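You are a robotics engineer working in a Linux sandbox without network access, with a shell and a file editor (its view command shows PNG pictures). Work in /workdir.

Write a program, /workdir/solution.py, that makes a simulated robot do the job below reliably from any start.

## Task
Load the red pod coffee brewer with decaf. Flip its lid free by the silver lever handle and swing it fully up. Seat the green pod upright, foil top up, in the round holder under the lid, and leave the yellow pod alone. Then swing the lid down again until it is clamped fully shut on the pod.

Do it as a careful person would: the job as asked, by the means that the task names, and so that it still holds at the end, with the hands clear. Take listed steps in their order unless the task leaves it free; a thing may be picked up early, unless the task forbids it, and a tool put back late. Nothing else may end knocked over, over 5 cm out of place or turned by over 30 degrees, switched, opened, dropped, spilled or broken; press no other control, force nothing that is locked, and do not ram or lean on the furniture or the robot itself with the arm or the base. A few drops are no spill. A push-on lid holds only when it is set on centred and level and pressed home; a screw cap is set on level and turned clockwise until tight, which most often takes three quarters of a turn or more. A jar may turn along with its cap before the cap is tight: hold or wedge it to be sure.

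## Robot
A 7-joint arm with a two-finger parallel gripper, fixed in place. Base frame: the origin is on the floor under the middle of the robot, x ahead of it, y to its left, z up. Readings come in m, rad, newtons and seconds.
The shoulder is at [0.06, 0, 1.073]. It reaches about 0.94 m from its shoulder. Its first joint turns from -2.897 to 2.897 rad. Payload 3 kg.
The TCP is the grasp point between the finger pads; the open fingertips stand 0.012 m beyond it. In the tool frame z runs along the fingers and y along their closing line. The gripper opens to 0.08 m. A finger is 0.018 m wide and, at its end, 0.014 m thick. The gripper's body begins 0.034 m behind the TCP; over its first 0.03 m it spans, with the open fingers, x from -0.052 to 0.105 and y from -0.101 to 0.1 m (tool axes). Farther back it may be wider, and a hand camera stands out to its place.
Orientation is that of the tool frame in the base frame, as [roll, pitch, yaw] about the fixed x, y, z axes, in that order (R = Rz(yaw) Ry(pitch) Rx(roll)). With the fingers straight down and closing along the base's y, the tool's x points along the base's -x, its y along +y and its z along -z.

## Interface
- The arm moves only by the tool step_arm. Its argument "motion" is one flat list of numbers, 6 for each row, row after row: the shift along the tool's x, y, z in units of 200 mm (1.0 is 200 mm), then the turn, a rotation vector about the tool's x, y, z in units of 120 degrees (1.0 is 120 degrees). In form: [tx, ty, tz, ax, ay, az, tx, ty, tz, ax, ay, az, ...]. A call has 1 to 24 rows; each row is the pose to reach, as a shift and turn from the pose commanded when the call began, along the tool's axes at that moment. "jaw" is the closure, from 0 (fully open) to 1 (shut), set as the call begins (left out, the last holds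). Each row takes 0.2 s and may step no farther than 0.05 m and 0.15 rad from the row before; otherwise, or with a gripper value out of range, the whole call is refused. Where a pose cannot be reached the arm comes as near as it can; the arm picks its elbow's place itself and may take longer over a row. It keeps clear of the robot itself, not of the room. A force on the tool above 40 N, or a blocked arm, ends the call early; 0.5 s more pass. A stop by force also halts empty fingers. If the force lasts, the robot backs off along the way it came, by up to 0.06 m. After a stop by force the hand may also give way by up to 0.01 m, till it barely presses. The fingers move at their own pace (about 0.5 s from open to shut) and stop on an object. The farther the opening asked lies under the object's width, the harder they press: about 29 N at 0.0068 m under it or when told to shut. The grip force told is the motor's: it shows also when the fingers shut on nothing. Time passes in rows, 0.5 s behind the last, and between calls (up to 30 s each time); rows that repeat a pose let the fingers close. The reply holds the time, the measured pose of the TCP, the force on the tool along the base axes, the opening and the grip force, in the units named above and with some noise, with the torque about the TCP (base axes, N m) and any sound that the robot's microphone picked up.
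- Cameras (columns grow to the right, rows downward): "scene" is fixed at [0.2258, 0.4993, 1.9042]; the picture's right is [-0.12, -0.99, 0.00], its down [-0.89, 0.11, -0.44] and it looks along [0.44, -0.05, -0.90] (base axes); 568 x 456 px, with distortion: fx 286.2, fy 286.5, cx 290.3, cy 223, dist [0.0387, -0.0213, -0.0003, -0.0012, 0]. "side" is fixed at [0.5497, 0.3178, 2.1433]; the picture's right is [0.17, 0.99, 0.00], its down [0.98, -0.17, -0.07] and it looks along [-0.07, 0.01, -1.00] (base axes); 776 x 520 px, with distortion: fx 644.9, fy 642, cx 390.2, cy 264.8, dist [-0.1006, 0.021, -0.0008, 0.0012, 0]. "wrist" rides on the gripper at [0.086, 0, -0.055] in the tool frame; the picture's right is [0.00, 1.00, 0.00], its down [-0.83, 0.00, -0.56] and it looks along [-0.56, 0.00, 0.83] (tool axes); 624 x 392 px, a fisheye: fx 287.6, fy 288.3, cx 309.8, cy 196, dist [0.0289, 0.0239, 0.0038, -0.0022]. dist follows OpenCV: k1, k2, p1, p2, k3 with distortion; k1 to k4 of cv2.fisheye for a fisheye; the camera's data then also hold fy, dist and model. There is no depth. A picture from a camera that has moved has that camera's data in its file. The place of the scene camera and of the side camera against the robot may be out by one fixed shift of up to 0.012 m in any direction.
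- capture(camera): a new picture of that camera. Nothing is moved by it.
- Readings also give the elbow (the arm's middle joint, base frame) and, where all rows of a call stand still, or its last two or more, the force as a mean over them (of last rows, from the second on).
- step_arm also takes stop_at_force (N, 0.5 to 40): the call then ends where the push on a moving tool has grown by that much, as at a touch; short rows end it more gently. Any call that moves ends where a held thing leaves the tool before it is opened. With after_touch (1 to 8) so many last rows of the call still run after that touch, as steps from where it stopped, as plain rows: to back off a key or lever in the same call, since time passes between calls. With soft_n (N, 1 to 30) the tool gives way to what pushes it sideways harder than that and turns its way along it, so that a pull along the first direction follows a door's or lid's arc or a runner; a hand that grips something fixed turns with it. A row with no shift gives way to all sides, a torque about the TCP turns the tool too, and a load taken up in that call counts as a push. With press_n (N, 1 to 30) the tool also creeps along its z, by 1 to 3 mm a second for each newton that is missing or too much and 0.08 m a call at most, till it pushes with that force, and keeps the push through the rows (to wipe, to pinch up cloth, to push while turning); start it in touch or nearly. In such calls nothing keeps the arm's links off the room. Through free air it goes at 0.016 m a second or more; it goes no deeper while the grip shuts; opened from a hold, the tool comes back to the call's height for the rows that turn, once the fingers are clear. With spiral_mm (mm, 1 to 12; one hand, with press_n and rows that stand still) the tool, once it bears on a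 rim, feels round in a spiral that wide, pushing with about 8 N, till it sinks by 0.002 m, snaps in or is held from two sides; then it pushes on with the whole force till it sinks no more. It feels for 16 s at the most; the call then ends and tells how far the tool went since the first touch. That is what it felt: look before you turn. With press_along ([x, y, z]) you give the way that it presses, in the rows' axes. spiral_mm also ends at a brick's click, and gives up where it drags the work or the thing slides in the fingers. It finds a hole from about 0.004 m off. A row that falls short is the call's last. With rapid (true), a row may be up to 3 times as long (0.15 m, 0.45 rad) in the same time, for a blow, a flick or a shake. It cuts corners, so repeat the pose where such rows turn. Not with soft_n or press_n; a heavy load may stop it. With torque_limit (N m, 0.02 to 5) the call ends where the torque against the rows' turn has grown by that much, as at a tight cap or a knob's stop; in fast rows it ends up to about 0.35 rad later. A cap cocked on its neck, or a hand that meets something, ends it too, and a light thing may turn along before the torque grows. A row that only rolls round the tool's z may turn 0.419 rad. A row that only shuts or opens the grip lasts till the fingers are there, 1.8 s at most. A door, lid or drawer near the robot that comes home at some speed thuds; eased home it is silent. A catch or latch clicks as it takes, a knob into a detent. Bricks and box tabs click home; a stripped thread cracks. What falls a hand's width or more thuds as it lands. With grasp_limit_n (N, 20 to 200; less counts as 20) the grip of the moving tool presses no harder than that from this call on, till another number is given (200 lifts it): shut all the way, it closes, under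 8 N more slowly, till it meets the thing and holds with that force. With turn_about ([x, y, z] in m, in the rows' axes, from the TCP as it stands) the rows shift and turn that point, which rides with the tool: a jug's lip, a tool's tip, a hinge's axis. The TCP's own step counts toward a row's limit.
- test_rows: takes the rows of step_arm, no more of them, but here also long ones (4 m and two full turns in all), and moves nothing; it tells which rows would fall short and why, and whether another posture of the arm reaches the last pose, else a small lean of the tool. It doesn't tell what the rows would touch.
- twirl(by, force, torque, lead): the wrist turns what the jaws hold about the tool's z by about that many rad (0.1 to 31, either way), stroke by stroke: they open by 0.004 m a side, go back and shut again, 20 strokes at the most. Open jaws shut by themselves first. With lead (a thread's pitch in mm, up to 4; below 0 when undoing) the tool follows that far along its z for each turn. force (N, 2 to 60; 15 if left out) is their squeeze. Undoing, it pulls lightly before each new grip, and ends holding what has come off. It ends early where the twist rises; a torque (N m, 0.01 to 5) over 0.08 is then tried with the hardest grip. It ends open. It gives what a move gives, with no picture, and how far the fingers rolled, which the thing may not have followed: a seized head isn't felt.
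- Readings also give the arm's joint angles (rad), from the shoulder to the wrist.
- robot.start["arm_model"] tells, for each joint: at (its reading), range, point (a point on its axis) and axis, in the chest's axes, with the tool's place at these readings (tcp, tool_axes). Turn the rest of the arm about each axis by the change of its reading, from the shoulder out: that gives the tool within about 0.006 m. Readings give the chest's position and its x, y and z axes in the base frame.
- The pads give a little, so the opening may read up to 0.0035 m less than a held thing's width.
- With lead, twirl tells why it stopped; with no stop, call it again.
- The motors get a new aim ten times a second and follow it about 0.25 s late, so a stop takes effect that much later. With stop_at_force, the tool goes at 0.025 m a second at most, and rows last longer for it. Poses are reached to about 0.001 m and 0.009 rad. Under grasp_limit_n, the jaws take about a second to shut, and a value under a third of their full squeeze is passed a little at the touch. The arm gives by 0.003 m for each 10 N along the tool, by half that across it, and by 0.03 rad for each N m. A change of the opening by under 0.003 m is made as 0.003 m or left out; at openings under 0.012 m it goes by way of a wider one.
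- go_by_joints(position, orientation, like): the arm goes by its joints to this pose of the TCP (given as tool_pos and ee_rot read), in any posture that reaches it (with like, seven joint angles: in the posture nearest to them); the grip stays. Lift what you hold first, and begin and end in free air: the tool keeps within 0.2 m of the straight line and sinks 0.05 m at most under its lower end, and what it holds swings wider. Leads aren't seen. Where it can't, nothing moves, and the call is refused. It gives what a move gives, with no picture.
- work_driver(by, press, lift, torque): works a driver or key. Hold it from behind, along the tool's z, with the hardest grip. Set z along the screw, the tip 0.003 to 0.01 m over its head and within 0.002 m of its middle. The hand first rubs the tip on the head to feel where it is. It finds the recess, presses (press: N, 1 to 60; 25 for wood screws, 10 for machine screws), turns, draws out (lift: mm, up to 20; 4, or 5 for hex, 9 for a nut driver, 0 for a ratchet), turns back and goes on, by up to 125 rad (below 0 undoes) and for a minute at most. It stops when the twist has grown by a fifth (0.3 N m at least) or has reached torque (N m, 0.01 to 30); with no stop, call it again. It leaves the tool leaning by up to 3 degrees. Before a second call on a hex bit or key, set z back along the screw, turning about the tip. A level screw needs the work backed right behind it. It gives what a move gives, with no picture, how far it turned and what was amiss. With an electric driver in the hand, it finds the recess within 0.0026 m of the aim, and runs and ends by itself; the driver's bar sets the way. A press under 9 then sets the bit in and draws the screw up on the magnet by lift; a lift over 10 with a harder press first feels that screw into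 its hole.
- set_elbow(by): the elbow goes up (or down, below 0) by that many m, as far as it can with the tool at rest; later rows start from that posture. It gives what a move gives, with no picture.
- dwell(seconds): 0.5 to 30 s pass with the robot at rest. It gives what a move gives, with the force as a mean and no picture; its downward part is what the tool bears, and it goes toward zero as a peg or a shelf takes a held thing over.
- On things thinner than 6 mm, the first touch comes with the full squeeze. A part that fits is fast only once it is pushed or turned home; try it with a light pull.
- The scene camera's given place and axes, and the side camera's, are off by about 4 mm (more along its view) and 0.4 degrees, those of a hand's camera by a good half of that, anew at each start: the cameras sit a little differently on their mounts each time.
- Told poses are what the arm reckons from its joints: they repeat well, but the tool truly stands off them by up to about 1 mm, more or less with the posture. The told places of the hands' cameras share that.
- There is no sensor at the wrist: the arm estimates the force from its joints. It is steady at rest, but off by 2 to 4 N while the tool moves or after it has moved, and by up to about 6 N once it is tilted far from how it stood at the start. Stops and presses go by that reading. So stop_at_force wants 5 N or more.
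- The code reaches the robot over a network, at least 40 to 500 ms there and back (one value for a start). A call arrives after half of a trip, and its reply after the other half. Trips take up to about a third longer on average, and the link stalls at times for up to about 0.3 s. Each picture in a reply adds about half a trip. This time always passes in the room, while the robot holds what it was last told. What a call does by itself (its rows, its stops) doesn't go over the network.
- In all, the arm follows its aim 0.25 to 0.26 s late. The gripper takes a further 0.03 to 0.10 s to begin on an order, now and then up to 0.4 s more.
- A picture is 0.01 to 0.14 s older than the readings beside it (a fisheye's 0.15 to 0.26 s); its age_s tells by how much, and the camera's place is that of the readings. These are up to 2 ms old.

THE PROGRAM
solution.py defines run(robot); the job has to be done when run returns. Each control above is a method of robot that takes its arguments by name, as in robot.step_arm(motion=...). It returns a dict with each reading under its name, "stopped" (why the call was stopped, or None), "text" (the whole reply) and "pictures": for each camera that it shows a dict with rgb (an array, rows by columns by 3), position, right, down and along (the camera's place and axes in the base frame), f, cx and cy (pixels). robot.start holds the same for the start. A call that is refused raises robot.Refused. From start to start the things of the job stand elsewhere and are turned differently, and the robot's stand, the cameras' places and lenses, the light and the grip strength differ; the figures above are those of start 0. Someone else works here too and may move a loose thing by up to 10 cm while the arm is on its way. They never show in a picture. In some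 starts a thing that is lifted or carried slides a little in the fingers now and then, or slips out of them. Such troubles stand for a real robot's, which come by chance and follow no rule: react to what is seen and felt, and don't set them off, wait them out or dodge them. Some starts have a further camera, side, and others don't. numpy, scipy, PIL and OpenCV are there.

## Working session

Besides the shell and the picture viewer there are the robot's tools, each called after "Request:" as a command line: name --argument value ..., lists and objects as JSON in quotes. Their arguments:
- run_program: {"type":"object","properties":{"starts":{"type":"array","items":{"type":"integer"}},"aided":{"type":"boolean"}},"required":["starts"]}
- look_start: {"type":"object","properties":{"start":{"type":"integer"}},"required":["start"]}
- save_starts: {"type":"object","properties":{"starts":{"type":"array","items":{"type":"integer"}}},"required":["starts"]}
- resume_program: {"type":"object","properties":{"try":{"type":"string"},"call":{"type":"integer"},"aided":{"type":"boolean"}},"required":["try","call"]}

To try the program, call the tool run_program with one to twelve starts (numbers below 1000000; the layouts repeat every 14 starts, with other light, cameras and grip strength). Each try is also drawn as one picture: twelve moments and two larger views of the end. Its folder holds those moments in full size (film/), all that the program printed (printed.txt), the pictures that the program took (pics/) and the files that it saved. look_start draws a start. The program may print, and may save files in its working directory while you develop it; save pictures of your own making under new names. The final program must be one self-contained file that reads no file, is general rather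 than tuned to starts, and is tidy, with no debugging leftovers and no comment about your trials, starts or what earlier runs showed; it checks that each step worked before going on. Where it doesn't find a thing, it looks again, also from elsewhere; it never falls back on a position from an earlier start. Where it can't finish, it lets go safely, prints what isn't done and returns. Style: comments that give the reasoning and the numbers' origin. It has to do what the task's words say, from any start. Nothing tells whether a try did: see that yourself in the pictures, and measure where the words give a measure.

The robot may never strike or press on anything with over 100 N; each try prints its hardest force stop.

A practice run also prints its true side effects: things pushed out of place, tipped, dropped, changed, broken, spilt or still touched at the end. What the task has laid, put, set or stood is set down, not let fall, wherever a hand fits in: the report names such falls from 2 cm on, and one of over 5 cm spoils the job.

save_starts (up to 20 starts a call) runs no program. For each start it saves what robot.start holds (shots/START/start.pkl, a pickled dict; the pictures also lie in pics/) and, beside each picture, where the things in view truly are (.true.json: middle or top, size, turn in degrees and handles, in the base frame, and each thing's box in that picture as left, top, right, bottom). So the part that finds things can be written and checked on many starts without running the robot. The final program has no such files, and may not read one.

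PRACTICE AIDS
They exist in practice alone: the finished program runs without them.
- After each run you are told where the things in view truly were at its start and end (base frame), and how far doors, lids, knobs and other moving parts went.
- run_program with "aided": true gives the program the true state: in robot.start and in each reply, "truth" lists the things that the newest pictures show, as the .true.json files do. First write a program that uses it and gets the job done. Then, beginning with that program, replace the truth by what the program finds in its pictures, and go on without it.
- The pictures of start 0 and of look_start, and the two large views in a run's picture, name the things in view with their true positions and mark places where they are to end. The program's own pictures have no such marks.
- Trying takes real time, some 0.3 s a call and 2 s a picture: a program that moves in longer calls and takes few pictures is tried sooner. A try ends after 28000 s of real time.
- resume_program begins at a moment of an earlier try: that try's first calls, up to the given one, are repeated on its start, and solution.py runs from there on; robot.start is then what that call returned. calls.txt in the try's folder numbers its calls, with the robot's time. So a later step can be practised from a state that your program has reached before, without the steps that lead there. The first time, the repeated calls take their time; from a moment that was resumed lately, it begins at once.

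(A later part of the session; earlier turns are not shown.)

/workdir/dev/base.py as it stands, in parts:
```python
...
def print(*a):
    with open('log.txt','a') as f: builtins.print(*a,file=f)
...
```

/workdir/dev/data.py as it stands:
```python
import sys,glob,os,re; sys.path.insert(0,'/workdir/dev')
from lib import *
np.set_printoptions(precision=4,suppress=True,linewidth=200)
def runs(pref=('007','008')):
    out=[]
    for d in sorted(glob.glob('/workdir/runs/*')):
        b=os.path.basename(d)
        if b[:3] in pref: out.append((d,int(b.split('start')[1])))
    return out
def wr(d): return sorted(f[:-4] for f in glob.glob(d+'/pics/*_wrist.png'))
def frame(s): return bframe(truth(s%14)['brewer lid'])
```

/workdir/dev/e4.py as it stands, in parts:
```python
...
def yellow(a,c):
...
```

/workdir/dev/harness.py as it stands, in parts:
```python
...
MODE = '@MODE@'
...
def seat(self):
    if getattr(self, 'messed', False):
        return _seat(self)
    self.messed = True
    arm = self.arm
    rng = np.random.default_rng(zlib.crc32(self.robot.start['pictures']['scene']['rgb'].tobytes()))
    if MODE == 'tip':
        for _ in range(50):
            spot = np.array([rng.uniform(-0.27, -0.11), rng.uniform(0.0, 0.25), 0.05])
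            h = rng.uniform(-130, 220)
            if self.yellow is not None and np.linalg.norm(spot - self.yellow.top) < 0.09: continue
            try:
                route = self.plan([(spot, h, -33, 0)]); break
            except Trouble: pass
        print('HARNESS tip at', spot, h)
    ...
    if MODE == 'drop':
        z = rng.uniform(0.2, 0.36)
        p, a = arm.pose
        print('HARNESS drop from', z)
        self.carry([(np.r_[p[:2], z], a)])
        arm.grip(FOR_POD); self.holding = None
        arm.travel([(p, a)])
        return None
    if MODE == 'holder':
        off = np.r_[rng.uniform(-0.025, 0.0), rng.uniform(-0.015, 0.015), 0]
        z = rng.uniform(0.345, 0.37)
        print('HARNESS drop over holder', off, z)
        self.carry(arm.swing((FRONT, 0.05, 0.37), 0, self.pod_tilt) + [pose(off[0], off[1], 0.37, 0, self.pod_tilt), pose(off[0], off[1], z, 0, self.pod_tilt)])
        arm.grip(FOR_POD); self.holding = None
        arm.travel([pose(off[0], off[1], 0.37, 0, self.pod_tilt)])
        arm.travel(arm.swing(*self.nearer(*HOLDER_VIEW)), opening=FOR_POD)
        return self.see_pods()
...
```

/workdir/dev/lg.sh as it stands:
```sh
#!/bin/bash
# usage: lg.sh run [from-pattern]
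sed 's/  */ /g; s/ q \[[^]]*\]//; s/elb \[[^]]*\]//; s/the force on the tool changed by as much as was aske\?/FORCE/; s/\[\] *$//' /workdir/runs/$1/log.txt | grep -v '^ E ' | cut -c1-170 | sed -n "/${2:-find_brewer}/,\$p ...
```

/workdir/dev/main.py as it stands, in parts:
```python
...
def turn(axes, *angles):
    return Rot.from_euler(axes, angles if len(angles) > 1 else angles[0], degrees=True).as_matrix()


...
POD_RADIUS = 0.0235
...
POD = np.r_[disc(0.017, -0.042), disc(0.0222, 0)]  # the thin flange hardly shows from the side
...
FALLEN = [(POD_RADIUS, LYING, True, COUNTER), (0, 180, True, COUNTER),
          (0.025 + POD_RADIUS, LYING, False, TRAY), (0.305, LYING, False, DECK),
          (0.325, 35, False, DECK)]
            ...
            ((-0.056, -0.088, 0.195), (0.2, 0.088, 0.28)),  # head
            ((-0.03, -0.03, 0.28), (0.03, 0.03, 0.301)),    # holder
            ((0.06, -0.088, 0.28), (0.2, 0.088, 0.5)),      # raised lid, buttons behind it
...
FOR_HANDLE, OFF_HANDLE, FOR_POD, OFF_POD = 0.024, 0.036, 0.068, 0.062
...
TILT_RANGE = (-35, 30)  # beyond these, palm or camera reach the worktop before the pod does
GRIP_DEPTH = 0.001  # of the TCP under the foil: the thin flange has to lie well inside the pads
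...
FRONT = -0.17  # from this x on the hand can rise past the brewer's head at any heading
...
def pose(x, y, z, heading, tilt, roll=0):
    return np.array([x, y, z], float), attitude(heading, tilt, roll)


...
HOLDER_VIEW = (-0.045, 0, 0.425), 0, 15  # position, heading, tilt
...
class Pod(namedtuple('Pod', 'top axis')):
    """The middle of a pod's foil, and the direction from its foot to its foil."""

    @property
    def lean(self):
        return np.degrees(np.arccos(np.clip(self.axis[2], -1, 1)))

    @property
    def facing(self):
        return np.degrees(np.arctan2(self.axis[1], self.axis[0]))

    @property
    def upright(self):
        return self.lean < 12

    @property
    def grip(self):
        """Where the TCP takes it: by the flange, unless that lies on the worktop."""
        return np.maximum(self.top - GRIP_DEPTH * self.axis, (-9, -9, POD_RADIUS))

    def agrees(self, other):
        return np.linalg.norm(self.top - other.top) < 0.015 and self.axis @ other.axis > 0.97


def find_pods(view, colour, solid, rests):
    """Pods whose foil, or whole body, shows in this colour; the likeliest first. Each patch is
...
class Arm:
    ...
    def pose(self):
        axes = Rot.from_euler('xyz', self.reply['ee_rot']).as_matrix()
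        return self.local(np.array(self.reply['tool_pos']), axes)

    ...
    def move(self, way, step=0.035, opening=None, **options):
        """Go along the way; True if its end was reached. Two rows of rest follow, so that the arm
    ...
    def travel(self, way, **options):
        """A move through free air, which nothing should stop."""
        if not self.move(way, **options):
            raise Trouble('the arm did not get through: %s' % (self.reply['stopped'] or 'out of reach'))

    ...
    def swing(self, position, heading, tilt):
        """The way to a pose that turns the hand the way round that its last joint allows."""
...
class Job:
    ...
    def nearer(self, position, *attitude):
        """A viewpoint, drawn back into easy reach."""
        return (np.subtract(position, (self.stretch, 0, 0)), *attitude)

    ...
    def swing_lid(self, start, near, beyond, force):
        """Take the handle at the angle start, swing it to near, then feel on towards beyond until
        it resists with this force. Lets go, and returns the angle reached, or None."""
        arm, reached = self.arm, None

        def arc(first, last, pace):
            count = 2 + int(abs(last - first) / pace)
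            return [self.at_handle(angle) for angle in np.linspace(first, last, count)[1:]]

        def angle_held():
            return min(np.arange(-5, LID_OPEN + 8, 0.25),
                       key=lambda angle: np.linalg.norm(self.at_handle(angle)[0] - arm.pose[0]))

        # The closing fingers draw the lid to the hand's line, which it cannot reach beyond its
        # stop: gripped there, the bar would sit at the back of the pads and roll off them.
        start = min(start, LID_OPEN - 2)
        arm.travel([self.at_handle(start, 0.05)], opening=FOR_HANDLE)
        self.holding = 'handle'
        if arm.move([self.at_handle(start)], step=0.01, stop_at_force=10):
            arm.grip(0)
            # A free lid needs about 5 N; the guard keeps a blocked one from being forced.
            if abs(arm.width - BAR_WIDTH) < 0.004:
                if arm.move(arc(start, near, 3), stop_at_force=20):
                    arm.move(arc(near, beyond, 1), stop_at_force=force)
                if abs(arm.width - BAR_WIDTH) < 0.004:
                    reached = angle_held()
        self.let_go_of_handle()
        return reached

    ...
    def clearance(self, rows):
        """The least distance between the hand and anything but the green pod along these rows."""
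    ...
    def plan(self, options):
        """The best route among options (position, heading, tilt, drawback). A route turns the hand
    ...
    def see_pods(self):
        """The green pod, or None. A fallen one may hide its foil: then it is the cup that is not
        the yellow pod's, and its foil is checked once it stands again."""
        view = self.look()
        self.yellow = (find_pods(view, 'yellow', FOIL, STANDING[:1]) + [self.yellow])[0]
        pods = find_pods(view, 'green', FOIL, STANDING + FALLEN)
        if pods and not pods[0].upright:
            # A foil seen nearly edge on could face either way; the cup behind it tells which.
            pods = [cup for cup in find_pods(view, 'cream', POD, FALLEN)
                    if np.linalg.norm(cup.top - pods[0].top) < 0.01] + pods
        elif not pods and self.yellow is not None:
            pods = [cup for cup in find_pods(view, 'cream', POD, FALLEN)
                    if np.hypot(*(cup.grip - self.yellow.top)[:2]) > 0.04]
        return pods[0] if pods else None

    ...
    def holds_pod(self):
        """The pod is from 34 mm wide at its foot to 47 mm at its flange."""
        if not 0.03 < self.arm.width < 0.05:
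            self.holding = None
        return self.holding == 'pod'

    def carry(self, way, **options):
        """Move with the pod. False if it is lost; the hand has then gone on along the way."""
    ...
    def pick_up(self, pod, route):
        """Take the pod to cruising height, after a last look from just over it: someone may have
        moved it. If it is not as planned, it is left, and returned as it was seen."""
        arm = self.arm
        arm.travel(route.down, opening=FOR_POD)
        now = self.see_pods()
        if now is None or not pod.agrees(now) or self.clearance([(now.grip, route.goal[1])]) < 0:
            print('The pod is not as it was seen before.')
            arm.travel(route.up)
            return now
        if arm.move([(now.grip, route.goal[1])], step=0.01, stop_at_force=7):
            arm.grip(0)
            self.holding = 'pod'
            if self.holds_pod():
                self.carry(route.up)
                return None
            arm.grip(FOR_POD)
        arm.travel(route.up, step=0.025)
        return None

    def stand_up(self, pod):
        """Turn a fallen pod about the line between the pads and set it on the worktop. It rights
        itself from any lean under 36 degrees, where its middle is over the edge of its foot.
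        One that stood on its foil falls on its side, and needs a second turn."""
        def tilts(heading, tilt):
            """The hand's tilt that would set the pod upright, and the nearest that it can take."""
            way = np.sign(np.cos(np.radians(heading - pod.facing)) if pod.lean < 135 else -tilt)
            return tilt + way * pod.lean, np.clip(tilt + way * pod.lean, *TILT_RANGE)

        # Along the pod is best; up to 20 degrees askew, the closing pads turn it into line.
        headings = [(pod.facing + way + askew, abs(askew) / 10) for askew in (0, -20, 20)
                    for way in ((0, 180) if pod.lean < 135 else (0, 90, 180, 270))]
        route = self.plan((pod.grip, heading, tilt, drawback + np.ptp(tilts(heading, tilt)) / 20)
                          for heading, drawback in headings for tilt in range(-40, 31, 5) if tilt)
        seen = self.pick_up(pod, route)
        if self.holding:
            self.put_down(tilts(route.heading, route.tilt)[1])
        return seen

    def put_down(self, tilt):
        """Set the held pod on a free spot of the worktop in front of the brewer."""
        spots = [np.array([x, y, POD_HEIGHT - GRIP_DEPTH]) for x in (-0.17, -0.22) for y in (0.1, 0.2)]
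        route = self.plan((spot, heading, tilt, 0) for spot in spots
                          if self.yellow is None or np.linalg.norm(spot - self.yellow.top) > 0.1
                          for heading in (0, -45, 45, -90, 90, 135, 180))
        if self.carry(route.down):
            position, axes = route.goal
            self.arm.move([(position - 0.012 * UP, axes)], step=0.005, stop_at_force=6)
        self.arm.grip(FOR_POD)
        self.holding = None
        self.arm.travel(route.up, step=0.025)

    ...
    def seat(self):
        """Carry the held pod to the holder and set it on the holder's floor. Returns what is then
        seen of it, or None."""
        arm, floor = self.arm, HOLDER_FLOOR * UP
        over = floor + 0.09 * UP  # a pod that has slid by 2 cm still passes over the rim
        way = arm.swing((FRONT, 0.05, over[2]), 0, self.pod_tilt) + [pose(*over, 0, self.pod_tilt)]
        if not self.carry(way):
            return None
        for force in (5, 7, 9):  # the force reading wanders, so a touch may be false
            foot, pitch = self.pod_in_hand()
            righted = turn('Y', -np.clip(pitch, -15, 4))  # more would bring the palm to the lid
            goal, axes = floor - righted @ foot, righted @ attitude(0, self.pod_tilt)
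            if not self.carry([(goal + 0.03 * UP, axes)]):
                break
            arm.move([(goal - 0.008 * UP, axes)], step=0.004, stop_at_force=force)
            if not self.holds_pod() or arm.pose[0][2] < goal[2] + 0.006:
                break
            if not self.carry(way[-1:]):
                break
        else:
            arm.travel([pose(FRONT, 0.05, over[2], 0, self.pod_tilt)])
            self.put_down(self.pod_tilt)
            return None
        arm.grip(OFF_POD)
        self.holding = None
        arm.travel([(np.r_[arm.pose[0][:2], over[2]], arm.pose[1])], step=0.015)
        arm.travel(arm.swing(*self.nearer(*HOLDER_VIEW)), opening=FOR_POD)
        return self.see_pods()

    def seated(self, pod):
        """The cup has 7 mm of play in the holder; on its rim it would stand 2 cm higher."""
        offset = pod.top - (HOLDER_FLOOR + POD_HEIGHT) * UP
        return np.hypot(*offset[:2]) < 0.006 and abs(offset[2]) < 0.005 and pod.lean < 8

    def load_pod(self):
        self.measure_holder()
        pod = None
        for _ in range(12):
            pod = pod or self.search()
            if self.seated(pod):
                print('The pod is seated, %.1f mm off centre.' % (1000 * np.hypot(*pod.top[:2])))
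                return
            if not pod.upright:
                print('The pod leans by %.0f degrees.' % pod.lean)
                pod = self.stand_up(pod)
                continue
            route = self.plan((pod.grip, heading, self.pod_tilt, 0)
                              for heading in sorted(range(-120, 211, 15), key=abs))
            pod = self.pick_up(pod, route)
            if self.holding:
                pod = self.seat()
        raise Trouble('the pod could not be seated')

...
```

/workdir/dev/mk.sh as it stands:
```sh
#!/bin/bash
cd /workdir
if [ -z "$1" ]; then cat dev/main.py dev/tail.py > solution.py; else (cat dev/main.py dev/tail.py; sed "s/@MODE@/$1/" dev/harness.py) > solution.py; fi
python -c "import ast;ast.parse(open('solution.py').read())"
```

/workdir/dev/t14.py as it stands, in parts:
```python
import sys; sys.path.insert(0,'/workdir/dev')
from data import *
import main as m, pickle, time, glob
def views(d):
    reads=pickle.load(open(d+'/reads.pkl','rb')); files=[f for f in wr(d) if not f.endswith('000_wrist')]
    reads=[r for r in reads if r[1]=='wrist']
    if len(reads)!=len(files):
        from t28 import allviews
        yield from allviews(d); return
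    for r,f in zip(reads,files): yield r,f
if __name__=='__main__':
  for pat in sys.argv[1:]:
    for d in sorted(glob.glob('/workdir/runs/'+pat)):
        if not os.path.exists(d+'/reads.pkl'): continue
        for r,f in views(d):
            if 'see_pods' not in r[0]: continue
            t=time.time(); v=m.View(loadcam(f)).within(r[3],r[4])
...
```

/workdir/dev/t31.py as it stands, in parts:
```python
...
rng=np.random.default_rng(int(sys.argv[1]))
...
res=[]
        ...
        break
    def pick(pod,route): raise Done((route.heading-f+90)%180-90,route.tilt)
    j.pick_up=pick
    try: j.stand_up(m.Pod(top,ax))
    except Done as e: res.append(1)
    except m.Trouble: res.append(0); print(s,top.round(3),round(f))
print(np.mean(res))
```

View /tmp/m.png

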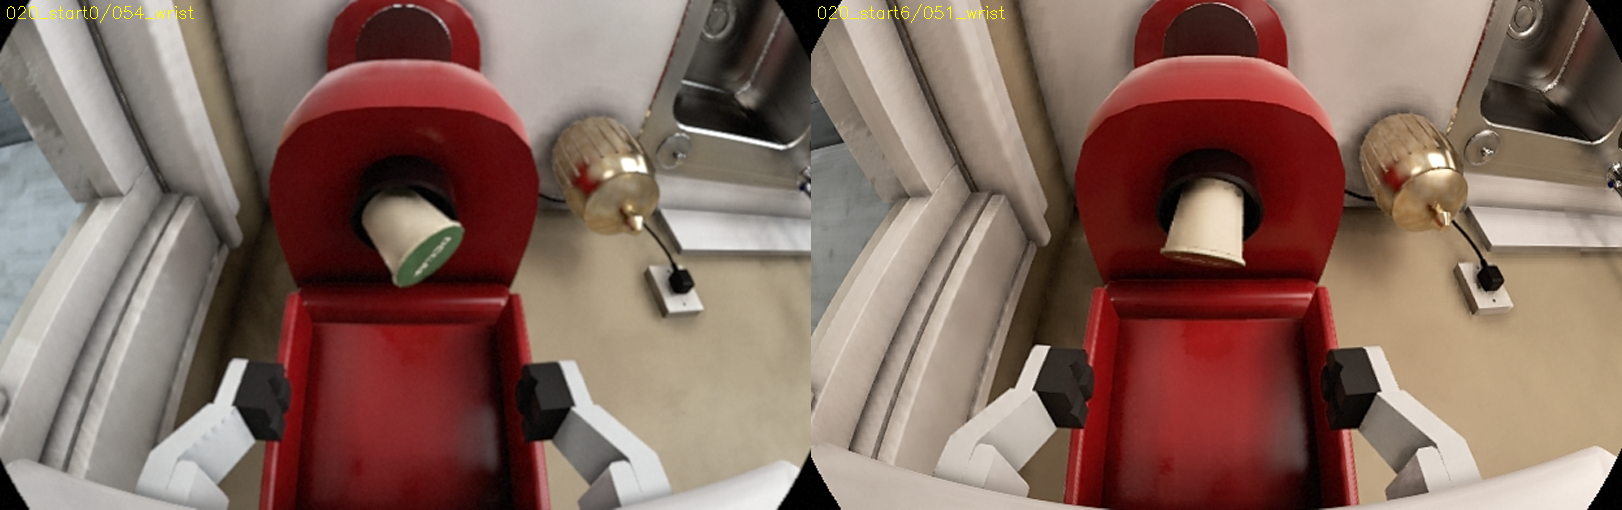

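```bash
cd /workdir; python - <<'E'
s=open('dev/main.py').read()
old=s[s.index("    def stand_up(self, pod):"):s.index("    def put_down(self, tilt):")]
new='''    def stand_up(self, pod):
        """Turn a fallen pod about the line between the pads and set it on the worktop. It rights
        itself from any lean under 36 degrees, where its middle is over the edge of its foot.
        Left leaning by more, it falls on its side and gets another turn."""
        def tilts(heading, tilt):
            """The hand's tilt that would set the pod upright, and the nearest that it can take."""
            ahead, _, up = pod.axis @ turn('Z', heading)
            wanted = tilt + np.degrees(np.arctan2(ahead, up))
            return wanted, np.clip(wanted, *TILT_RANGE)

        # Best is a heading along the pod, but at the holder the lid allows only those near 0.
        # A lean across the pads of over 45 degrees (sine 0.7) would put a pad on the foil.
        headings = [h for h in [0, *(pod.facing + np.arange(0, 360, 20))] if pod.across(h) < 0.7]
        options = [(pod.grip(h), h, tilt, 6 * pod.across(h) + np.ptp(tilts(h, tilt)) / 20)
                   for h in headings for tilt in range(-40, 31, 5)]
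        route = self.plan(sorted(options, key=lambda option: option[3]))
        seen = self.pick_up(pod, route)
        if self.holding:
            self.put_down(tilts(route.heading, route.tilt)[1])
        return seen

'''
s=s.replace(old,new)
old=s[s.index("    @property\n    def grip(self):"):s.index("    def agrees(self, other):")]
new='''    def across(self, heading):
        """The sine of its lean towards a pad of a hand with this heading."""
        return abs(self.axis @ turn('Z', heading)[:, 1])

    def grip(self, heading):
        """Where the TCP takes it: by the flange; by the cup if it is askew or on its foil."""
        depth = GRIP_DEPTH + 0.015 * self.across(heading)
        return np.maximum(self.top - depth * self.axis, (-9, -9, POD_RADIUS))

'''
s=s.replace(old,new)
s=s.replace("np.hypot(*(cup.grip - self.yellow.top)[:2]) > 0.04","np.hypot(*(cup.top - self.yellow.top)[:2]) > 0.04")
old=s[s.index("        now = self.see_pods()\n        if now is None or not pod.agrees"):s.index("            arm.grip(0)\n            self.holding = 'pod'")]
new='''        now = self.see_pods()
        grasp = [((now or pod).grip(route.heading), route.goal[1])]
        if now is None or not pod.agrees(now) or self.clearance(grasp) < 0:
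            print('The pod is not as it was seen before.')
            arm.travel(route.up)
            return now
        if arm.move(grasp, step=0.01, stop_at_force=7):
'''
s=s.replace(old,new)
s=s.replace("route = self.plan((pod.grip, heading, self.pod_tilt, 0)","route = self.plan((pod.grip(heading), heading, self.pod_tilt, 0)")
s=s.replace("((-0.03, -0.03, 0.28), (0.03, 0.03, 0.301)),    # holder","((-0.03, -0.03, 0.28), (0.03, 0.03, 0.3)),      # holder")
open('dev/main.py','w').write(s)

s=open('dev/t31.py').read()
s=s.replace("    def pick(pod,route)","""    if len(sys.argv)>3:
        ax=m.turn('ZY',f,38)[:,2]; top=np.array([0,0,0.309])+0.0205*ax
        if sys.argv[3]=='lie': ax=m.turn('ZY',f,80)[:,2]; top=np.r_[rng.uniform(-0.04,0.04),rng.uniform(-0.06,0.06),0.305]
    def pick(pod,route)""").replace("except Done as e: res.append(1)","except Done as e:\n        res.append(1)\n        if len(sys.argv)>3: print('   ok',s,round(f),np.round(e.args,1))")
open('dev/t31.py','w').write(s)
E
grep -n "\.grip" dev/main.py | grep -v "arm.grip"; (time python dev/t31.py 0 60 > /tmp/a.txt) 2>&1 | grep real & python dev/t31.py 1 24 cock; wait; cat /tmp/a.txt
```

```text
815:        grasp = [((now or pod).grip(route.heading), route.goal[1])]
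843:        options = [(pod.grip(h), h, tilt, 6 * pod.across(h) + np.ptp(tilts(h, tilt)) / 20)
923:            route = self.plan((pod.grip(heading), heading, self.pod_tilt, 0)
   ok 6 118 [60. 15.]
   ok 7 -170 [ 0. 20.]
   ok 12 104 [60. 30.]
   ok 10 -132 [-40.  15.]
   ok 5 90 [80. 20.]
   ok 5 173 [ 0. 20.]
   ok 10 -80 [80. 15.]
   ok 13 100 [80. 15.]
   ok 5 51 [-50.9  20. ]
   ok 8 -86 [80. 20.]
   ok 4 91 [80. 20.]
   ok 11 128 [40. 25.]
   ok 9 -81 [81.3 15. ]
   ok 12 79 [-79.2  15. ]
   ok 5 50 [-50.2  20. ]
   ok 11 -126 [-40.  25.]
   ok 0 32 [-32.2  20. ]
   ok 6 151 [20. 20.]
   ok 13 -92 [-88.4  15. ]
   ok 11 -121 [-40.  30.]
   ok 2 -116 [-60.  15.]
   ok 5 -86 [80. 20.]
   ok 7 -43 [40. 20.]
   ok 5 -25 [24.8 20. ]
1.0
real	1m6.124s
13 [0.047 0.307 0.024] -14
8 [0.047 0.252 0.024] -5
0.9666666666666667
```

```bash
cd /workdir; python - <<'E'
s=open('dev/harness.py').read()
s=s.replace("    if MODE == 'holder':\n","""    if MODE == 'cock':
        f = rng.uniform(-180, 180); off = -0.013 * turn('Z', f)[:, 0]
        print('HARNESS cock', f)
        self.carry(arm.swing((FRONT, 0.05, 0.37), 0, self.pod_tilt) + [pose(off[0], off[1], 0.37, 0, self.pod_tilt), pose(off[0], off[1], 0.343, 0, self.pod_tilt)])
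        arm.grip(FOR_POD); self.holding = None
        arm.travel([pose(off[0], off[1], 0.38, 0, self.pod_tilt)])
        arm.travel(arm.swing(*self.nearer(*HOLDER_VIEW)), opening=FOR_POD)
        return self.see_pods()
    if MODE == 'holder':
""")
s=s.replace("if MODE == 'tip':","if MODE in ('tip', 'askew'):")
s+='''
if MODE == 'askew':
    _su = Job.stand_up
    def stand_up(self, pod):
        if getattr(self, 'asked', False): return _su(self, pod)
        self.asked = True; want = (20, 40)[int(1e5 * abs(pod.top[0])) % 2]; print('HARNESS askew', want)
        plan0 = self.plan
        def plan(options):
            del self.plan
            return plan0([o for o in options if abs(abs((o[1] - pod.facing + 90) % 180 - 90) - want) < 1])
        self.plan = plan
        return _su(self, pod)
    Job.stand_up = stand_up
'''
open('dev/harness.py','w').write(s)
E
dev/mk.sh cock
```

```text
(no output)
```

Request:
run_program --starts '[0,1,2,5,6,9]' --aided true

```text
start 0: the program ran to its end; ended at 168 s after 74 calls; force stops 0; side effects: pod tipped; picture: runs/021_start0/film.png
truly, at the start (base frame, m): brewer lid middle [0.625, 0.378, 1.213], turned to -0.0 degrees (shut 0.0, open 95.0); decaf pod middle [0.473, 0.422, 0.92], turned -50.0 degrees; brewer pod holder top [0.63, 0.383, 1.179], turned -45.0 degrees; back window middle [0.638, 0.005, 1.315], slid to 0.0 (shut 0.0, open 0.36); back window lock middle [0.631, -0.001, 1.573], turned to 0.0 degrees (shut 0.0, open 100.0)
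truly, at the end (base frame, m): brewer lid middle [0.677, 0.43, 1.307], turned to 94.6 degrees (shut 0.0, open 95.0); decaf pod middle [0.628, 0.383, 1.207], turned 9.0 degrees; brewer pod holder top [0.63, 0.383, 1.179], turned -45.0 degrees; back window middle [0.638, 0.005, 1.315], slid to 0.0 (shut 0.0, open 0.36); small cup button middle [0.702, 0.497, 1.214], slid to -0.0 (shut 0.0, open 0.004); large cup button middle [0.745, 0.455, 1.214], slid to -0.0 (shut 0.0, open 0.004); pod coffee brewer middle [0.696, 0.448, 1.055], turned -45.0 degrees; back window lock middle [0.631, -0.001, 1.573], turned to 0.0 degrees (shut 0.0, open 100.0)
truly, parts that move: brewer lid turns from 0 (shut) to 95 (open) degrees: -0 at the start, -0 to 95 on the way, 94.6 at the end; back window slides from 0 (shut) to 360 (open) mm: 0 at the start, 0 to 0 on the way, 0 at the end; back window lock turns from 0 (shut) to 100 (open) degrees: 0 at the start, 0 to 0 on the way, 0 at the end; small cup button slides from 0 (shut) to 4 (open) mm: -0 at the start, -0 to -0 on the way, -0 at the end; large cup button slides from 0 (shut) to 4 (open) mm: -0 at the start, -0 to -0 on the way, -0 at the end
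The lid is up, at 94.6 degrees.
The pod is not as it was seen before.
HARNESS cock 123.88781971045722
The pod leans by 39 degrees.
The pod is not as it was seen before.
The pod leans by 37 degrees.
The pod is not as it was seen before.
The pod leans by 39 degrees.
The pod is not as it was seen before.
The pod leans by 39 degrees.
The pod is not as it was seen before.
The pod leans by 37 degrees.
The pod is not as it was seen before.
The pod leans by 39 degrees.
The pod is not as it was seen before.
The pod leans by 50 degrees.
The pod is not as it was seen before.
The pod leans by 39 degrees.
The pod is not as it was seen before.
The pod leans by 51 degrees.
The pod is not as it was seen before.
The pod leans by 38 degrees.
The pod is not as it was seen before.
Not done: seating the green pod, shutting the lid (the pod could not be seated).

start 1: the program ran to its end; ended at 168 s after 73 calls; force stops 0; side effects: decaf pod was let fall 3 cm into its place; picture: runs/021_start1/film.png
truly, at the start (base frame, m): brewer lid middle [0.696, 0.378, 1.213], turned to -0.0 degrees (shut 0.0, open 95.0); decaf pod middle [0.383, 0.288, 0.92], turned 47.0 degrees
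truly, at the end (base frame, m): brewer lid middle [0.696, 0.378, 1.213], turned to -0.0 degrees (shut 0.0, open 95.0); decaf pod middle [0.704, 0.38, 1.201], turned 11.0 degrees; back window middle [0.709, 0.005, 1.315], slid to 0.0 (shut 0.0, open 0.36); back window lock middle [0.702, -0.001, 1.573], turned to 0.0 degrees (shut 0.0, open 100.0); large cup button middle [0.815, 0.455, 1.214], slid to -0.0 (shut 0.0, open 0.004); small cup button middle [0.773, 0.497, 1.214], slid to -0.0 (shut 0.0, open 0.004); pod coffee brewer middle [0.766, 0.448, 1.055], turned -45.0 degrees
truly, parts that move: brewer lid turns from 0 (shut) to 95 (open) degrees: -0 at the start, -0 to 95 on the way, -0 at the end; back window slides from 0 (shut) to 360 (open) mm: 0 at the start, 0 to 0 on the way, 0 at the end; back window lock turns from 0 (shut) to 100 (open) degrees: 0 at the start, 0 to 0 on the way, 0 at the end; small cup button slides from 0 (shut) to 4 (open) mm: -0 at the start, -0 to -0 on the way, -0 at the end; large cup button slides from 0 (shut) to 4 (open) mm: -0 at the start, -0 to -0 on the way, -0 at the end; corner drawer slides from 0 (shut) to 368 (open) mm: 0 at the start, 0 to 0 on the way, 0 at the end
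The lid is up, at 93.7 degrees.
HARNESS cock -131.4725397499991
The pod leans by 36 degrees.
The pod is not as it was seen before.
The pod leans by 39 degrees.
The pod has slipped out of the fingers.
The pod is seated, 3.8 mm off centre.
The lid is shut, at -0.3 degrees.
The brewer is loaded with the decaf pod and shut.

start 2: the program ran to its end; ended at 189 s after 90 calls; force stops 0; side effects: none; picture: runs/021_start2/film.png
truly, at the start (base frame, m): brewer lid middle [0.275, 0.609, 1.213], turned to -0.0 degrees (shut 0.0, open 95.0); decaf pod middle [0.059, 0.567, 0.92], turned -147.0 degrees; brewer pod holder top [0.275, 0.616, 1.179], turned 0.0 degrees; back window lock middle [0.547, 0.346, 1.573], turned to 0.0 degrees (shut 0.0, open 100.0); back window middle [0.548, 0.355, 1.315], slid to 0.0 (shut 0.0, open 0.36)
truly, at the end (base frame, m): brewer lid middle [0.275, 0.609, 1.213], turned to -0.0 degrees (shut 0.0, open 95.0); decaf pod middle [0.274, 0.618, 1.201], turned -134.0 degrees; brewer pod holder top [0.275, 0.616, 1.179], turned 0.0 degrees; small cup button middle [0.245, 0.748, 1.214], slid to -0.0 (shut 0.0, open 0.004); large cup button middle [0.305, 0.748, 1.214], slid to -0.0 (shut 0.0, open 0.004); back window middle [0.548, 0.355, 1.315], slid to 0.0 (shut 0.0, open 0.36); back window lock middle [0.547, 0.346, 1.573], turned to 0.0 degrees (shut 0.0, open 100.0); pod coffee brewer middle [0.275, 0.709, 1.055], turned 0.0 degrees
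truly, parts that move: brewer lid turns from 0 (shut) to 95 (open) degrees: -0 at the start, -0 to 95 on the way, -0 at the end; back window lock turns from 0 (shut) to 100 (open) degrees: 0 at the start, 0 to 0 on the way, 0 at the end; back window slides from 0 (shut) to 360 (open) mm: 0 at the start, 0 to 0 on the way, 0 at the end; large cup button slides from 0 (shut) to 4 (open) mm: -0 at the start, -0 to -0 on the way, -0 at the end; small cup button slides from 0 (shut) to 4 (open) mm: -0 at the start, -0 to -0 on the way, -0 at the end
The lid is up, at 94.5 degrees.
HARNESS cock 101.00275266667427
The pod leans by 41 degrees.
The pod is not as it was seen before.
The pod leans by 38 degrees.
The pod is not as it was seen before.
The pod leans by 40 degrees.
The pod is seated, 1.2 mm off centre.
The lid is shut, at 0.1 degrees.
The brewer is loaded with the decaf pod and shut.

start 5: the program ran to its end; ended at 187 s after 87 calls; force stops 0; side effects: none; picture: runs/021_start5/film.png
truly, at the start (base frame, m): brewer lid middle [0.709, -0.175, 1.213], turned to -0.0 degrees (shut 0.0, open 95.0); decaf pod middle [0.641, 0.152, 0.92], turned -45.0 degrees
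truly, at the end (base frame, m): brewer lid middle [0.709, -0.175, 1.213], turned to -0.0 degrees (shut 0.0, open 95.0); decaf pod middle [0.718, -0.174, 1.201], turned -56.0 degrees; small cup button middle [0.848, -0.145, 1.214], slid to -0.0 (shut 0.0, open 0.004); large cup button middle [0.848, -0.205, 1.214], slid to -0.0 (shut 0.0, open 0.004); back window middle [0.455, -0.448, 1.315], slid to 0.0 (shut 0.0, open 0.36); back window lock middle [0.446, -0.447, 1.573], turned to 0.0 degrees (shut 0.0, open 100.0); pod coffee brewer middle [0.809, -0.175, 1.055], turned -90.0 degrees
truly, parts that move: brewer lid turns from 0 (shut) to 95 (open) degrees: -0 at the start, -0 to 95 on the way, -0 at the end; back window slides from 0 (shut) to 360 (open) mm: 0 at the start, 0 to 0 on the way, 0 at the end; back window lock turns from 0 (shut) to 100 (open) degrees: 0 at the start, 0 to 0 on the way, 0 at the end; small cup button slides from 0 (shut) to 4 (open) mm: -0 at the start, -0 to -0 on the way, -0 at the end; large cup button slides from 0 (shut) to 4 (open) mm: -0 at the start, -0 to -0 on the way, -0 at the end
The lid is up, at 94.6 degrees.
HARNESS cock -143.26872465186804
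The pod leans by 38 degrees.
The pod is not as it was seen before.
The pod leans by 42 degrees.
The pod is seated, 0.9 mm off centre.
The lid is shut, at 0.6 degrees.
The brewer is loaded with the decaf pod and shut.

start 6: the program ran to its end; ended at 176 s after 84 calls; force stops 0; side effects: none; picture: runs/021_start6/film.png
truly, at the start (base frame, m): brewer lid middle [0.625, 0.378, 1.213], turned to -0.0 degrees (shut 0.0, open 95.0); decaf pod middle [0.439, 0.476, 0.92], turned 115.0 degrees; back window lock middle [0.631, -0.001, 1.573], turned to 0.0 degrees (shut 0.0, open 100.0); back window middle [0.638, 0.005, 1.315], slid to 0.0 (shut 0.0, open 0.36)
truly, at the end (base frame, m): brewer lid middle [0.625, 0.378, 1.213], turned to -0.0 degrees (shut 0.0, open 95.0); decaf pod middle [0.633, 0.385, 1.201], turned 125.0 degrees; back window middle [0.638, 0.005, 1.315], slid to 0.0 (shut 0.0, open 0.36); large cup button middle [0.744, 0.455, 1.214], slid to -0.0 (shut 0.0, open 0.004); small cup button middle [0.702, 0.497, 1.214], slid to -0.0 (shut 0.0, open 0.004); back window lock middle [0.631, -0.001, 1.573], turned to 0.0 degrees (shut 0.0, open 100.0); pod coffee brewer middle [0.695, 0.448, 1.055], turned -45.0 degrees
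truly, parts that move: brewer lid turns from 0 (shut) to 95 (open) degrees: -0 at the start, -0 to 95 on the way, -0 at the end; back window lock turns from 0 (shut) to 100 (open) degrees: 0 at the start, 0 to 0 on the way, 0 at the end; back window slides from 0 (shut) to 360 (open) mm: 0 at the start, 0 to 0 on the way, 0 at the end; small cup button slides from 0 (shut) to 4 (open) mm: -0 at the start, -0 to -0 on the way, -0 at the end; large cup button slides from 0 (shut) to 4 (open) mm: -0 at the start, -0 to -0 on the way, -0 at the end
The lid is up, at 94.9 degrees.
HARNESS cock 86.19691350086435
The pod leans by 39 degrees.
The pod is seated, 1.8 mm off centre.
The lid is shut, at 0.4 degrees.
The brewer is loaded with the decaf pod and shut.

start 9: the program ran to its end; ended at 177 s after 84 calls; force stops 0; side effects: none; picture: runs/021_start9/film.png
truly, at the start (base frame, m): brewer lid middle [0.59, 0.343, 1.213], turned to -0.0 degrees (shut 0.0, open 95.0); decaf pod middle [0.426, 0.344, 0.92], turned 21.0 degrees
truly, at the end (base frame, m): brewer lid middle [0.59, 0.343, 1.213], turned to -0.0 degrees (shut 0.0, open 95.0); decaf pod middle [0.595, 0.348, 1.201], turned 52.0 degrees; small cup button middle [0.667, 0.462, 1.214], slid to -0.0 (shut 0.0, open 0.004); large cup button middle [0.709, 0.419, 1.214], slid to -0.0 (shut 0.0, open 0.004); back window middle [0.603, -0.03, 1.315], slid to 0.0 (shut 0.0, open 0.36); pod coffee brewer middle [0.66, 0.413, 1.055], turned -45.0 degrees
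truly, parts that move: brewer lid turns from 0 (shut) to 95 (open) degrees: -0 at the start, -0 to 95 on the way, -0 at the end; back window slides from 0 (shut) to 360 (open) mm: 0 at the start, 0 to 0 on the way, 0 at the end; small cup button slides from 0 (shut) to 4 (open) mm: -0 at the start, -0 to -0 on the way, -0 at the end; large cup button slides from 0 (shut) to 4 (open) mm: -0 at the start, -0 to -0 on the way, -0 at the end
The lid is up, at 95.0 degrees.
HARNESS cock 154.76810528300422
The pod leans by 34 degrees.
The pod is seated, 0.4 mm off centre.
The lid is shut, at 0.1 degrees.
The brewer is loaded with the decaf pod and shut.
```

```bash
cd /workdir; python dev/t14.py 021_start0 021_start1 021_start2 021_start5 | cut -c1-170; for s in 0 1; do dev/lg.sh 021_start$s measure_holder | grep -v FIT | cut -c1-120 | sed -n '18,46p'; echo; done
```

```text
start0 034 G (-83 139 41 l0 f0) (-70 138 24 l80 f178) Y (-236 294 41 l0 f0) C (-61 138 23 l80 f-0) (-77 139 -0 l180 f0) 0.2s
start0 037 G (-31 132 41 l0 f0) Y  C  0.1s
start0 041 G (-30 132 41 l0 f0) Y  C  0.1s
start0 058 G (-12 12 324 l39 f133) (-11 12 323 l36 f134) (-5 11 315 l68 f-150) Y  C  0.1s
start0 061 G (-11 11 323 l37 f135) (-10 11 323 l35 f135) (-1 8 314 l64 f-179) Y  C (-16 9 326 l37 f168) 0.2s
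start0 065 G (-11 12 323 l39 f133) (-11 10 321 l67 f-169) (-11 12 323 l34 f137) Y  C (31 -5 301 l83 f-33) 0.2s
start0 069 G (-11 12 323 l38 f134) (-10 12 323 l35 f135) (-10 9 320 l59 f-164) Y  C (-14 9 325 l39 f178) 0.2s
start0 073 G (-11 12 323 l38 f133) (-11 12 323 l36 f135) (-7 9 318 l65 f-160) Y  C (-16 9 326 l37 f153) 0.2s
start0 077 G (-11 12 323 l39 f133) (-12 11 321 l74 f168) (-11 12 322 l24 f139) Y  C  0.1s
start0 081 G (-11 12 323 l39 f133) (-11 9 321 l64 f-161) (-11 11 324 l31 f139) Y  C (-15 8 325 l50 f-165) 0.2s
start0 085 G (-12 11 324 l39 f133) (-11 8 320 l81 f-131) Y  C  0.1s
start0 089 G (-11 12 323 l37 f134) (-10 11 323 l35 f135) (-2 8 314 l64 f-178) Y  C (-15 9 326 l51 f-161) 0.2s
start0 092 G (-12 11 324 l38 f132) (-10 9 320 l93 f-127) Y  C  0.2s
start0 096 G (-11 12 324 l37 f134) (-10 12 323 l35 f135) (-3 9 315 l63 f-178) Y  C (-15 9 327 l37 f165) 0.2s
start1 035 G (-291 158 41 l0 f0) Y (-235 294 41 l0 f0) C (-272 149 23 l80 f-29) 0.2s
start1 037 G (-293 158 41 l0 f0) Y (-238 293 41 l1 f0) C  0.2s
start1 054 G (-13 -11 324 l39 f-136) (3 -10 312 l79 f157) (-11 -10 323 l36 f-138) Y  C (-8 -13 325 l36 f-113) 0.2s
start1 056 G (-11 -10 323 l39 f-136) (-11 -8 321 l68 f166) Y  C  0.1s
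start1 061 G (-11 -11 323 l39 f-136) (-12 -9 320 l77 f-168) (-12 -11 324 l32 f-141) Y  C  0.2s
start1 072 G  Y (-235 294 41 l0 f0) C  0.1s
start1 075 G  Y (-235 295 41 l0 f0) C (-239 295 0 l179 f0) 0.1s
start1 079 G (-2 -3 322 l1 f0) Y (-234 293 41 l0 f0) C (-235 315 23 l80 f93) (-234 300 -0 l180 f0) 0.2s
start2 034 G (-49 215 41 l0 f0) (-40 218 24 l79 f-165) Y (-236 294 41 l0 f0) C (-27 220 23 l80 f8) (-43 216 -0 l180 f0) 0.2s
start2 036 G (-50 216 41 l0 f0) Y  C  0.1s
start2 052 G (-7 14 324 l41 f112) (2 13 313 l77 f-139) (-6 14 323 l38 f114) Y  C (-5 15 325 l41 f106) (20 17 306 l83 f45) 0.1s
start2 055 G (-6 14 323 l40 f112) (-6 11 320 l70 f-161) Y  C (-11 12 325 l38 f137) 0.2s
start2 059 G (-6 15 323 l40 f112) (-7 12 320 l83 f-175) Y  C  0.1s
start2 063 G (-6 14 323 l40 f112) (-6 11 320 l74 f-153) Y  C (-8 14 324 l40 f117) 0.2s
start2 080 G (-169 90 41 l0 f0) Y (-236 294 41 l0 f0) C (-162 88 -0 l180 f0) 0.2s
start2 082 G (-170 90 41 l0 f0) Y  C  0.1s
start2 099 G (1 1 322 l0 f0) (-1 1 324 l2 f0) (9 0 311 l88 f179) Y  C  0.1s
start5 033 G (-77 327 41 l0 f0) (-68 334 24 l79 f-140) Y (-238 295 41 l0 f0) C  0.1s
start5 035 G (-77 326 41 l0 f0) Y  C  0.1s
start5 051 G (-14 -8 323 l39 f-152) (-12 -8 322 l31 f-156) (-8 -7 316 l57 f167) Y  C (-18 -6 327 l38 f179) 0.1s
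start5 054 G (-13 -8 323 l40 f-150) (-12 -6 320 l59 f159) (-13 -8 324 l30 f-158) Y  C (-17 -7 326 l42 f-153) 0.1s
start5 058 G (-13 -9 324 l40 f-148) (-14 -9 324 l34 f-148) Y  C  0.2s
start5 075 G (-171 203 41 l0 f0) Y (-238 295 41 l0 f0) C (-163 206 -0 l180 f0) (-155 187 23 l80 f-66) 0.2s
start5 077 G (-171 202 41 l0 f0) Y  C  0.1s
start5 094 G (-0 1 322 l0 f0) (-2 1 324 l1 f0) (7 1 312 l88 f-179) Y  C (-8 1 324 l21 f-171) 0.1s
seat/load_pod t=91.7 p [ 0.0071 -0.0101 0.3803] F [ 1.2 -0.6 -0.3] w 0.0678  
seat/load_pod t=93.4 p [-0.0526 -0.0006 0.4241] F [ 1.3 -0.5 -1.1] w 0.0678  
 PLAN [-0.0093 0.0087 0.3186] 352.767695052394 10 room 0.0052
pick_up/stand_up t=98.4 p [-0.009 0.0087 0.384 ] F [ 0.4 -1.3 -0.1] w 0.0678  
pick_up/stand_up t=101.2 p [-0.1702 0.0084 0.3833] F [ 1. -0.7 -0.9] w 0.0678  
 PLAN [-0.015 0.0088 0.3256] 347.6944989369116 20 room 0.0113
pick_up/stand_up t=105.5 p [-0.0153 0.0086 0.3908] F [ 0.9 0.6 -0.9] w 0.0678  
pick_up/stand_up t=108.3 p [-0.1693 0.0086 0.3913] F [ 0.6 -0.5 0.1] w 0.0678  
 PLAN [-0.008 0.0087 0.3176] 353.31616930467834 10 room 0.0042
pick_up/stand_up t=112.5 p [-0.0083 0.0098 0.3814] F [-0.1 -1. -1. ] w 0.0678  
pick_up/stand_up t=115.4 p [-0.1703 0.0079 0.3825] F [ 1.3 0.7 -1.3] w 0.0678  
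 PLAN [-0.0138 0.0088 0.3243] 357.5017232095447 15 room 0.0104
pick_up/stand_up t=119.4 p [-0.014 0.009 0.3889] F [ 0.1 0.7 -0.9] w 0.0678  
pick_up/stand_up t=122.3 p [-0.1693 0.0095 0.3893] F [ 0.7 -0.4 0. ] w 0.0678  
 PLAN [-0.015 0.0091 0.3255] 333.0497044151829 30 room 0.0047
pick_up/stand_up t=127.0 p [-0.0151 0.0087 0.3908] F [ 0.8 0.1 -1.1] w 0.0678  
pick_up/stand_up t=129.8 p [-0.1708 0.0088 0.3906] F [ 0. 0.1 -1.7] w 0.0678  
 PLAN [-0.0079 0.0088 0.3177] 352.86296100633524 15 room 0.0038
pick_up/stand_up t=134.6 p [-0.0075 0.0087 0.3819] F [ 0.3 -0.6 -1.5] w 0.0678  
pick_up/stand_up t=137.5 p [-0.1698 0.0093 0.3834] F [ 1.6 1.1 -0.6] w 0.0678  
 PLAN [-0.0147 0.0086 0.3242] 15.204779775789802 20 room 0.0098
pick_up/stand_up t=141.8 p [-0.0148 0.0089 0.3886] F [ 0.5 0.1 -0.6] w 0.0678  
pick_up/stand_up t=144.7 p [-0.1701 0.009 0.389 ] F [-0.2 -0.1 -1.4] w 0.0678  
 PLAN [-0.0088 0.0077 0.3182] 352.7117885547735 10 room 0.0048
pick_up/stand_up t=149.4 p [-0.0087 0.0072 0.3845] F [ 0.3 -0.7 -1.3] w 0.0678  
pick_up/stand_up t=152.2 p [-0.1702 0.0076 0.3822] F [ 1.8 -0.6 -0.5] w 0.0678  
 PLAN [-0.0146 0.0089 0.325 ] 18.61773901083032 30 room 0.0101
pick_up/stand_up t=156.8 p [-0.0142 0.0081 0.3898] F [ 0.2 0.6 -0.8] w 0.0678  
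pick_up/stand_up t=159.7 p [-0.1703 0.0088 0.3901] F [ 0.2 0.9 -1. ] w 0.0678  

pick_up/stand_up t=94.6 p [-0.1701 -0.0091 0.3829] F [-0.4 1.3 0.1] w 0.0677  
 PLAN [-0.0087 -0.0085 0.32 ] 23.573311069552176 30 room 0.002
pick_up/stand_up t=99.1 p [-0.0089 -0.009 0.3856] F [-0.8 0.6 -0.4] w 0.0677  
pick_up/stand_up t=103.4 p [-0.0087 -0.0087 0.3198] F [ 1.1 -0.4 0. ] w 0.0677  
grip/pick_up t=106.1 p [-0.0087 -0.0087 0.3197] F [ 1. -0.4 0. ] w 0.0458  
carry/pick_up t=107.4 p [-0.0085 -0.009 0.384 ] F [-0.1 1.6 -0.4] w 0.036  stopped in row 4: the held thing left the too
grip/carry t=108.9 p [-0.0086 -0.0089 0.3841] F [ 0. 1.4 -0.9] w 0.0036  
carry/pick_up t=110.2 p [-0.0086 -0.009 0.3852] F [-0.2 1.2 -1.1] w 0.0679  
carry/pick_up t=112.8 p [-0.1702 -0.0084 0.385 ] F [ 0.8 0.4 -0.8] w 0.0679  
carry/pick_up t=114.1 p [-0.1701 -0.0084 0.3849] F [ 0.9 0.4 -0.9] w 0.0679  
search/load_pod t=116.6 p [-0.2196 0.1497 0.3611] F [-1.1 -0.4 -0.3] w 0.0679  
search/load_pod t=121.0 p [-0.18 0.2205 0.3802] F [ 0.6 0.1 -0.8] w 0.0679  
search/load_pod t=126.9 p [-0.198 0.0457 0.3794] F [0.1 1.3 0.2] w 0.0679  
search/load_pod t=128.5 p [-0.2005 0.0297 0.3799] F [-0.1 0. -0.8] w 0.0679  
lid_angle/shut_lid t=134.4 p [-0.1876 0.0018 0.4903] F [-1.1 1.3 -0.3] w 0.0679  
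lid_angle/shut_lid t=135.9 p [-0.1858 0.0001 0.4998] F [-0.8 1.3 -0.2] w 0.0679  
swing_lid/shut_lid t=138.7 p [ 0.0116 -0.0002 0.5091] F [2.5 0.6 0.4] w 0.024  
swing_lid/shut_lid t=141.7 p [0.0531 0.0004 0.4875] F [3. 0.9 0.3] w 0.024  
grip/swing_lid t=144.6 p [0.0536 0.0004 0.4871] F [ 3.1 1.1 -0.5] w 0.0118  
swing_lid/shut_lid t=153.7 p [-0.0808 0.0005 0.3815] F [-1.3 1.9 2.5] w 0.0118  
swing_lid/shut_lid t=157.4 p [-0.0875 0.0004 0.3152] F [5.2 0.6 1.4] w 0.0115  
swing_lid/shut_lid t=160.1 p [-0.0863 0.0002 0.3022] F [ 2.3 3. 10.2] w 0.0115  ['heard: click']
grip/let_go_of_handle t=162.3 p [-0.0863 0.0002 0.3023] F [1.3 0.4 1.5] w 0.0235  
let_go_of_handle/swing_lid t=163.6 p [-0.0919 -0. 0.302 ] F [2.3 0.7 0.6] w 0.0235  
let_go_of_handle/swing_lid t=165.6 p [-0.1215 -0.0007 0.3378] F [1.6 0.9 0.2] w 0.0355  
lid_angle/shut_lid t=167.7 p [-0.1864 -0.0002 0.5 ] F [-0.4 1.1 0. ] w 0.0355  
```

```bash
cd /workdir; python - <<'E'
s=open('dev/main.py').read()
def rep(a,b):
    global s
    assert s.count(a)==1,(s.count(a),a); s=s.replace(a,b)
rep("""            pods = [cup for cup in find_pods(view, 'cream', POD, FALLEN)
                    if np.linalg.norm(cup.top - pods[0].top) < 0.01] + pods
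""","""            top, axis = pods[0]
            pods = [cup for cup in find_pods(view, 'cream', POD, FALLEN)
                    if np.linalg.norm(cup.top - top) < 0.01 and cup.axis @ axis < 0] + pods
""")
rep("""        self.holding = None

    def picture""","""        self.holding = None
        self.set_in = False  # whether the pod came into the holder by hand, not by a fall

    def picture""")
rep("""            arm.grip(0)
            self.holding = 'pod'
""","""            arm.grip(0)
            self.holding, self.set_in = 'pod', False
""")
rep("""        arm.grip(OFF_POD)
        self.holding = None
""","""        self.set_in = self.holds_pod()
        arm.grip(OFF_POD)
        self.holding = None
""")
rep("            if self.seated(pod):\n","            if self.set_in and self.seated(pod):\n")
open('dev/main.py','w').write(s)
E
dev/mk.sh cock
```

```text
(no output)
```

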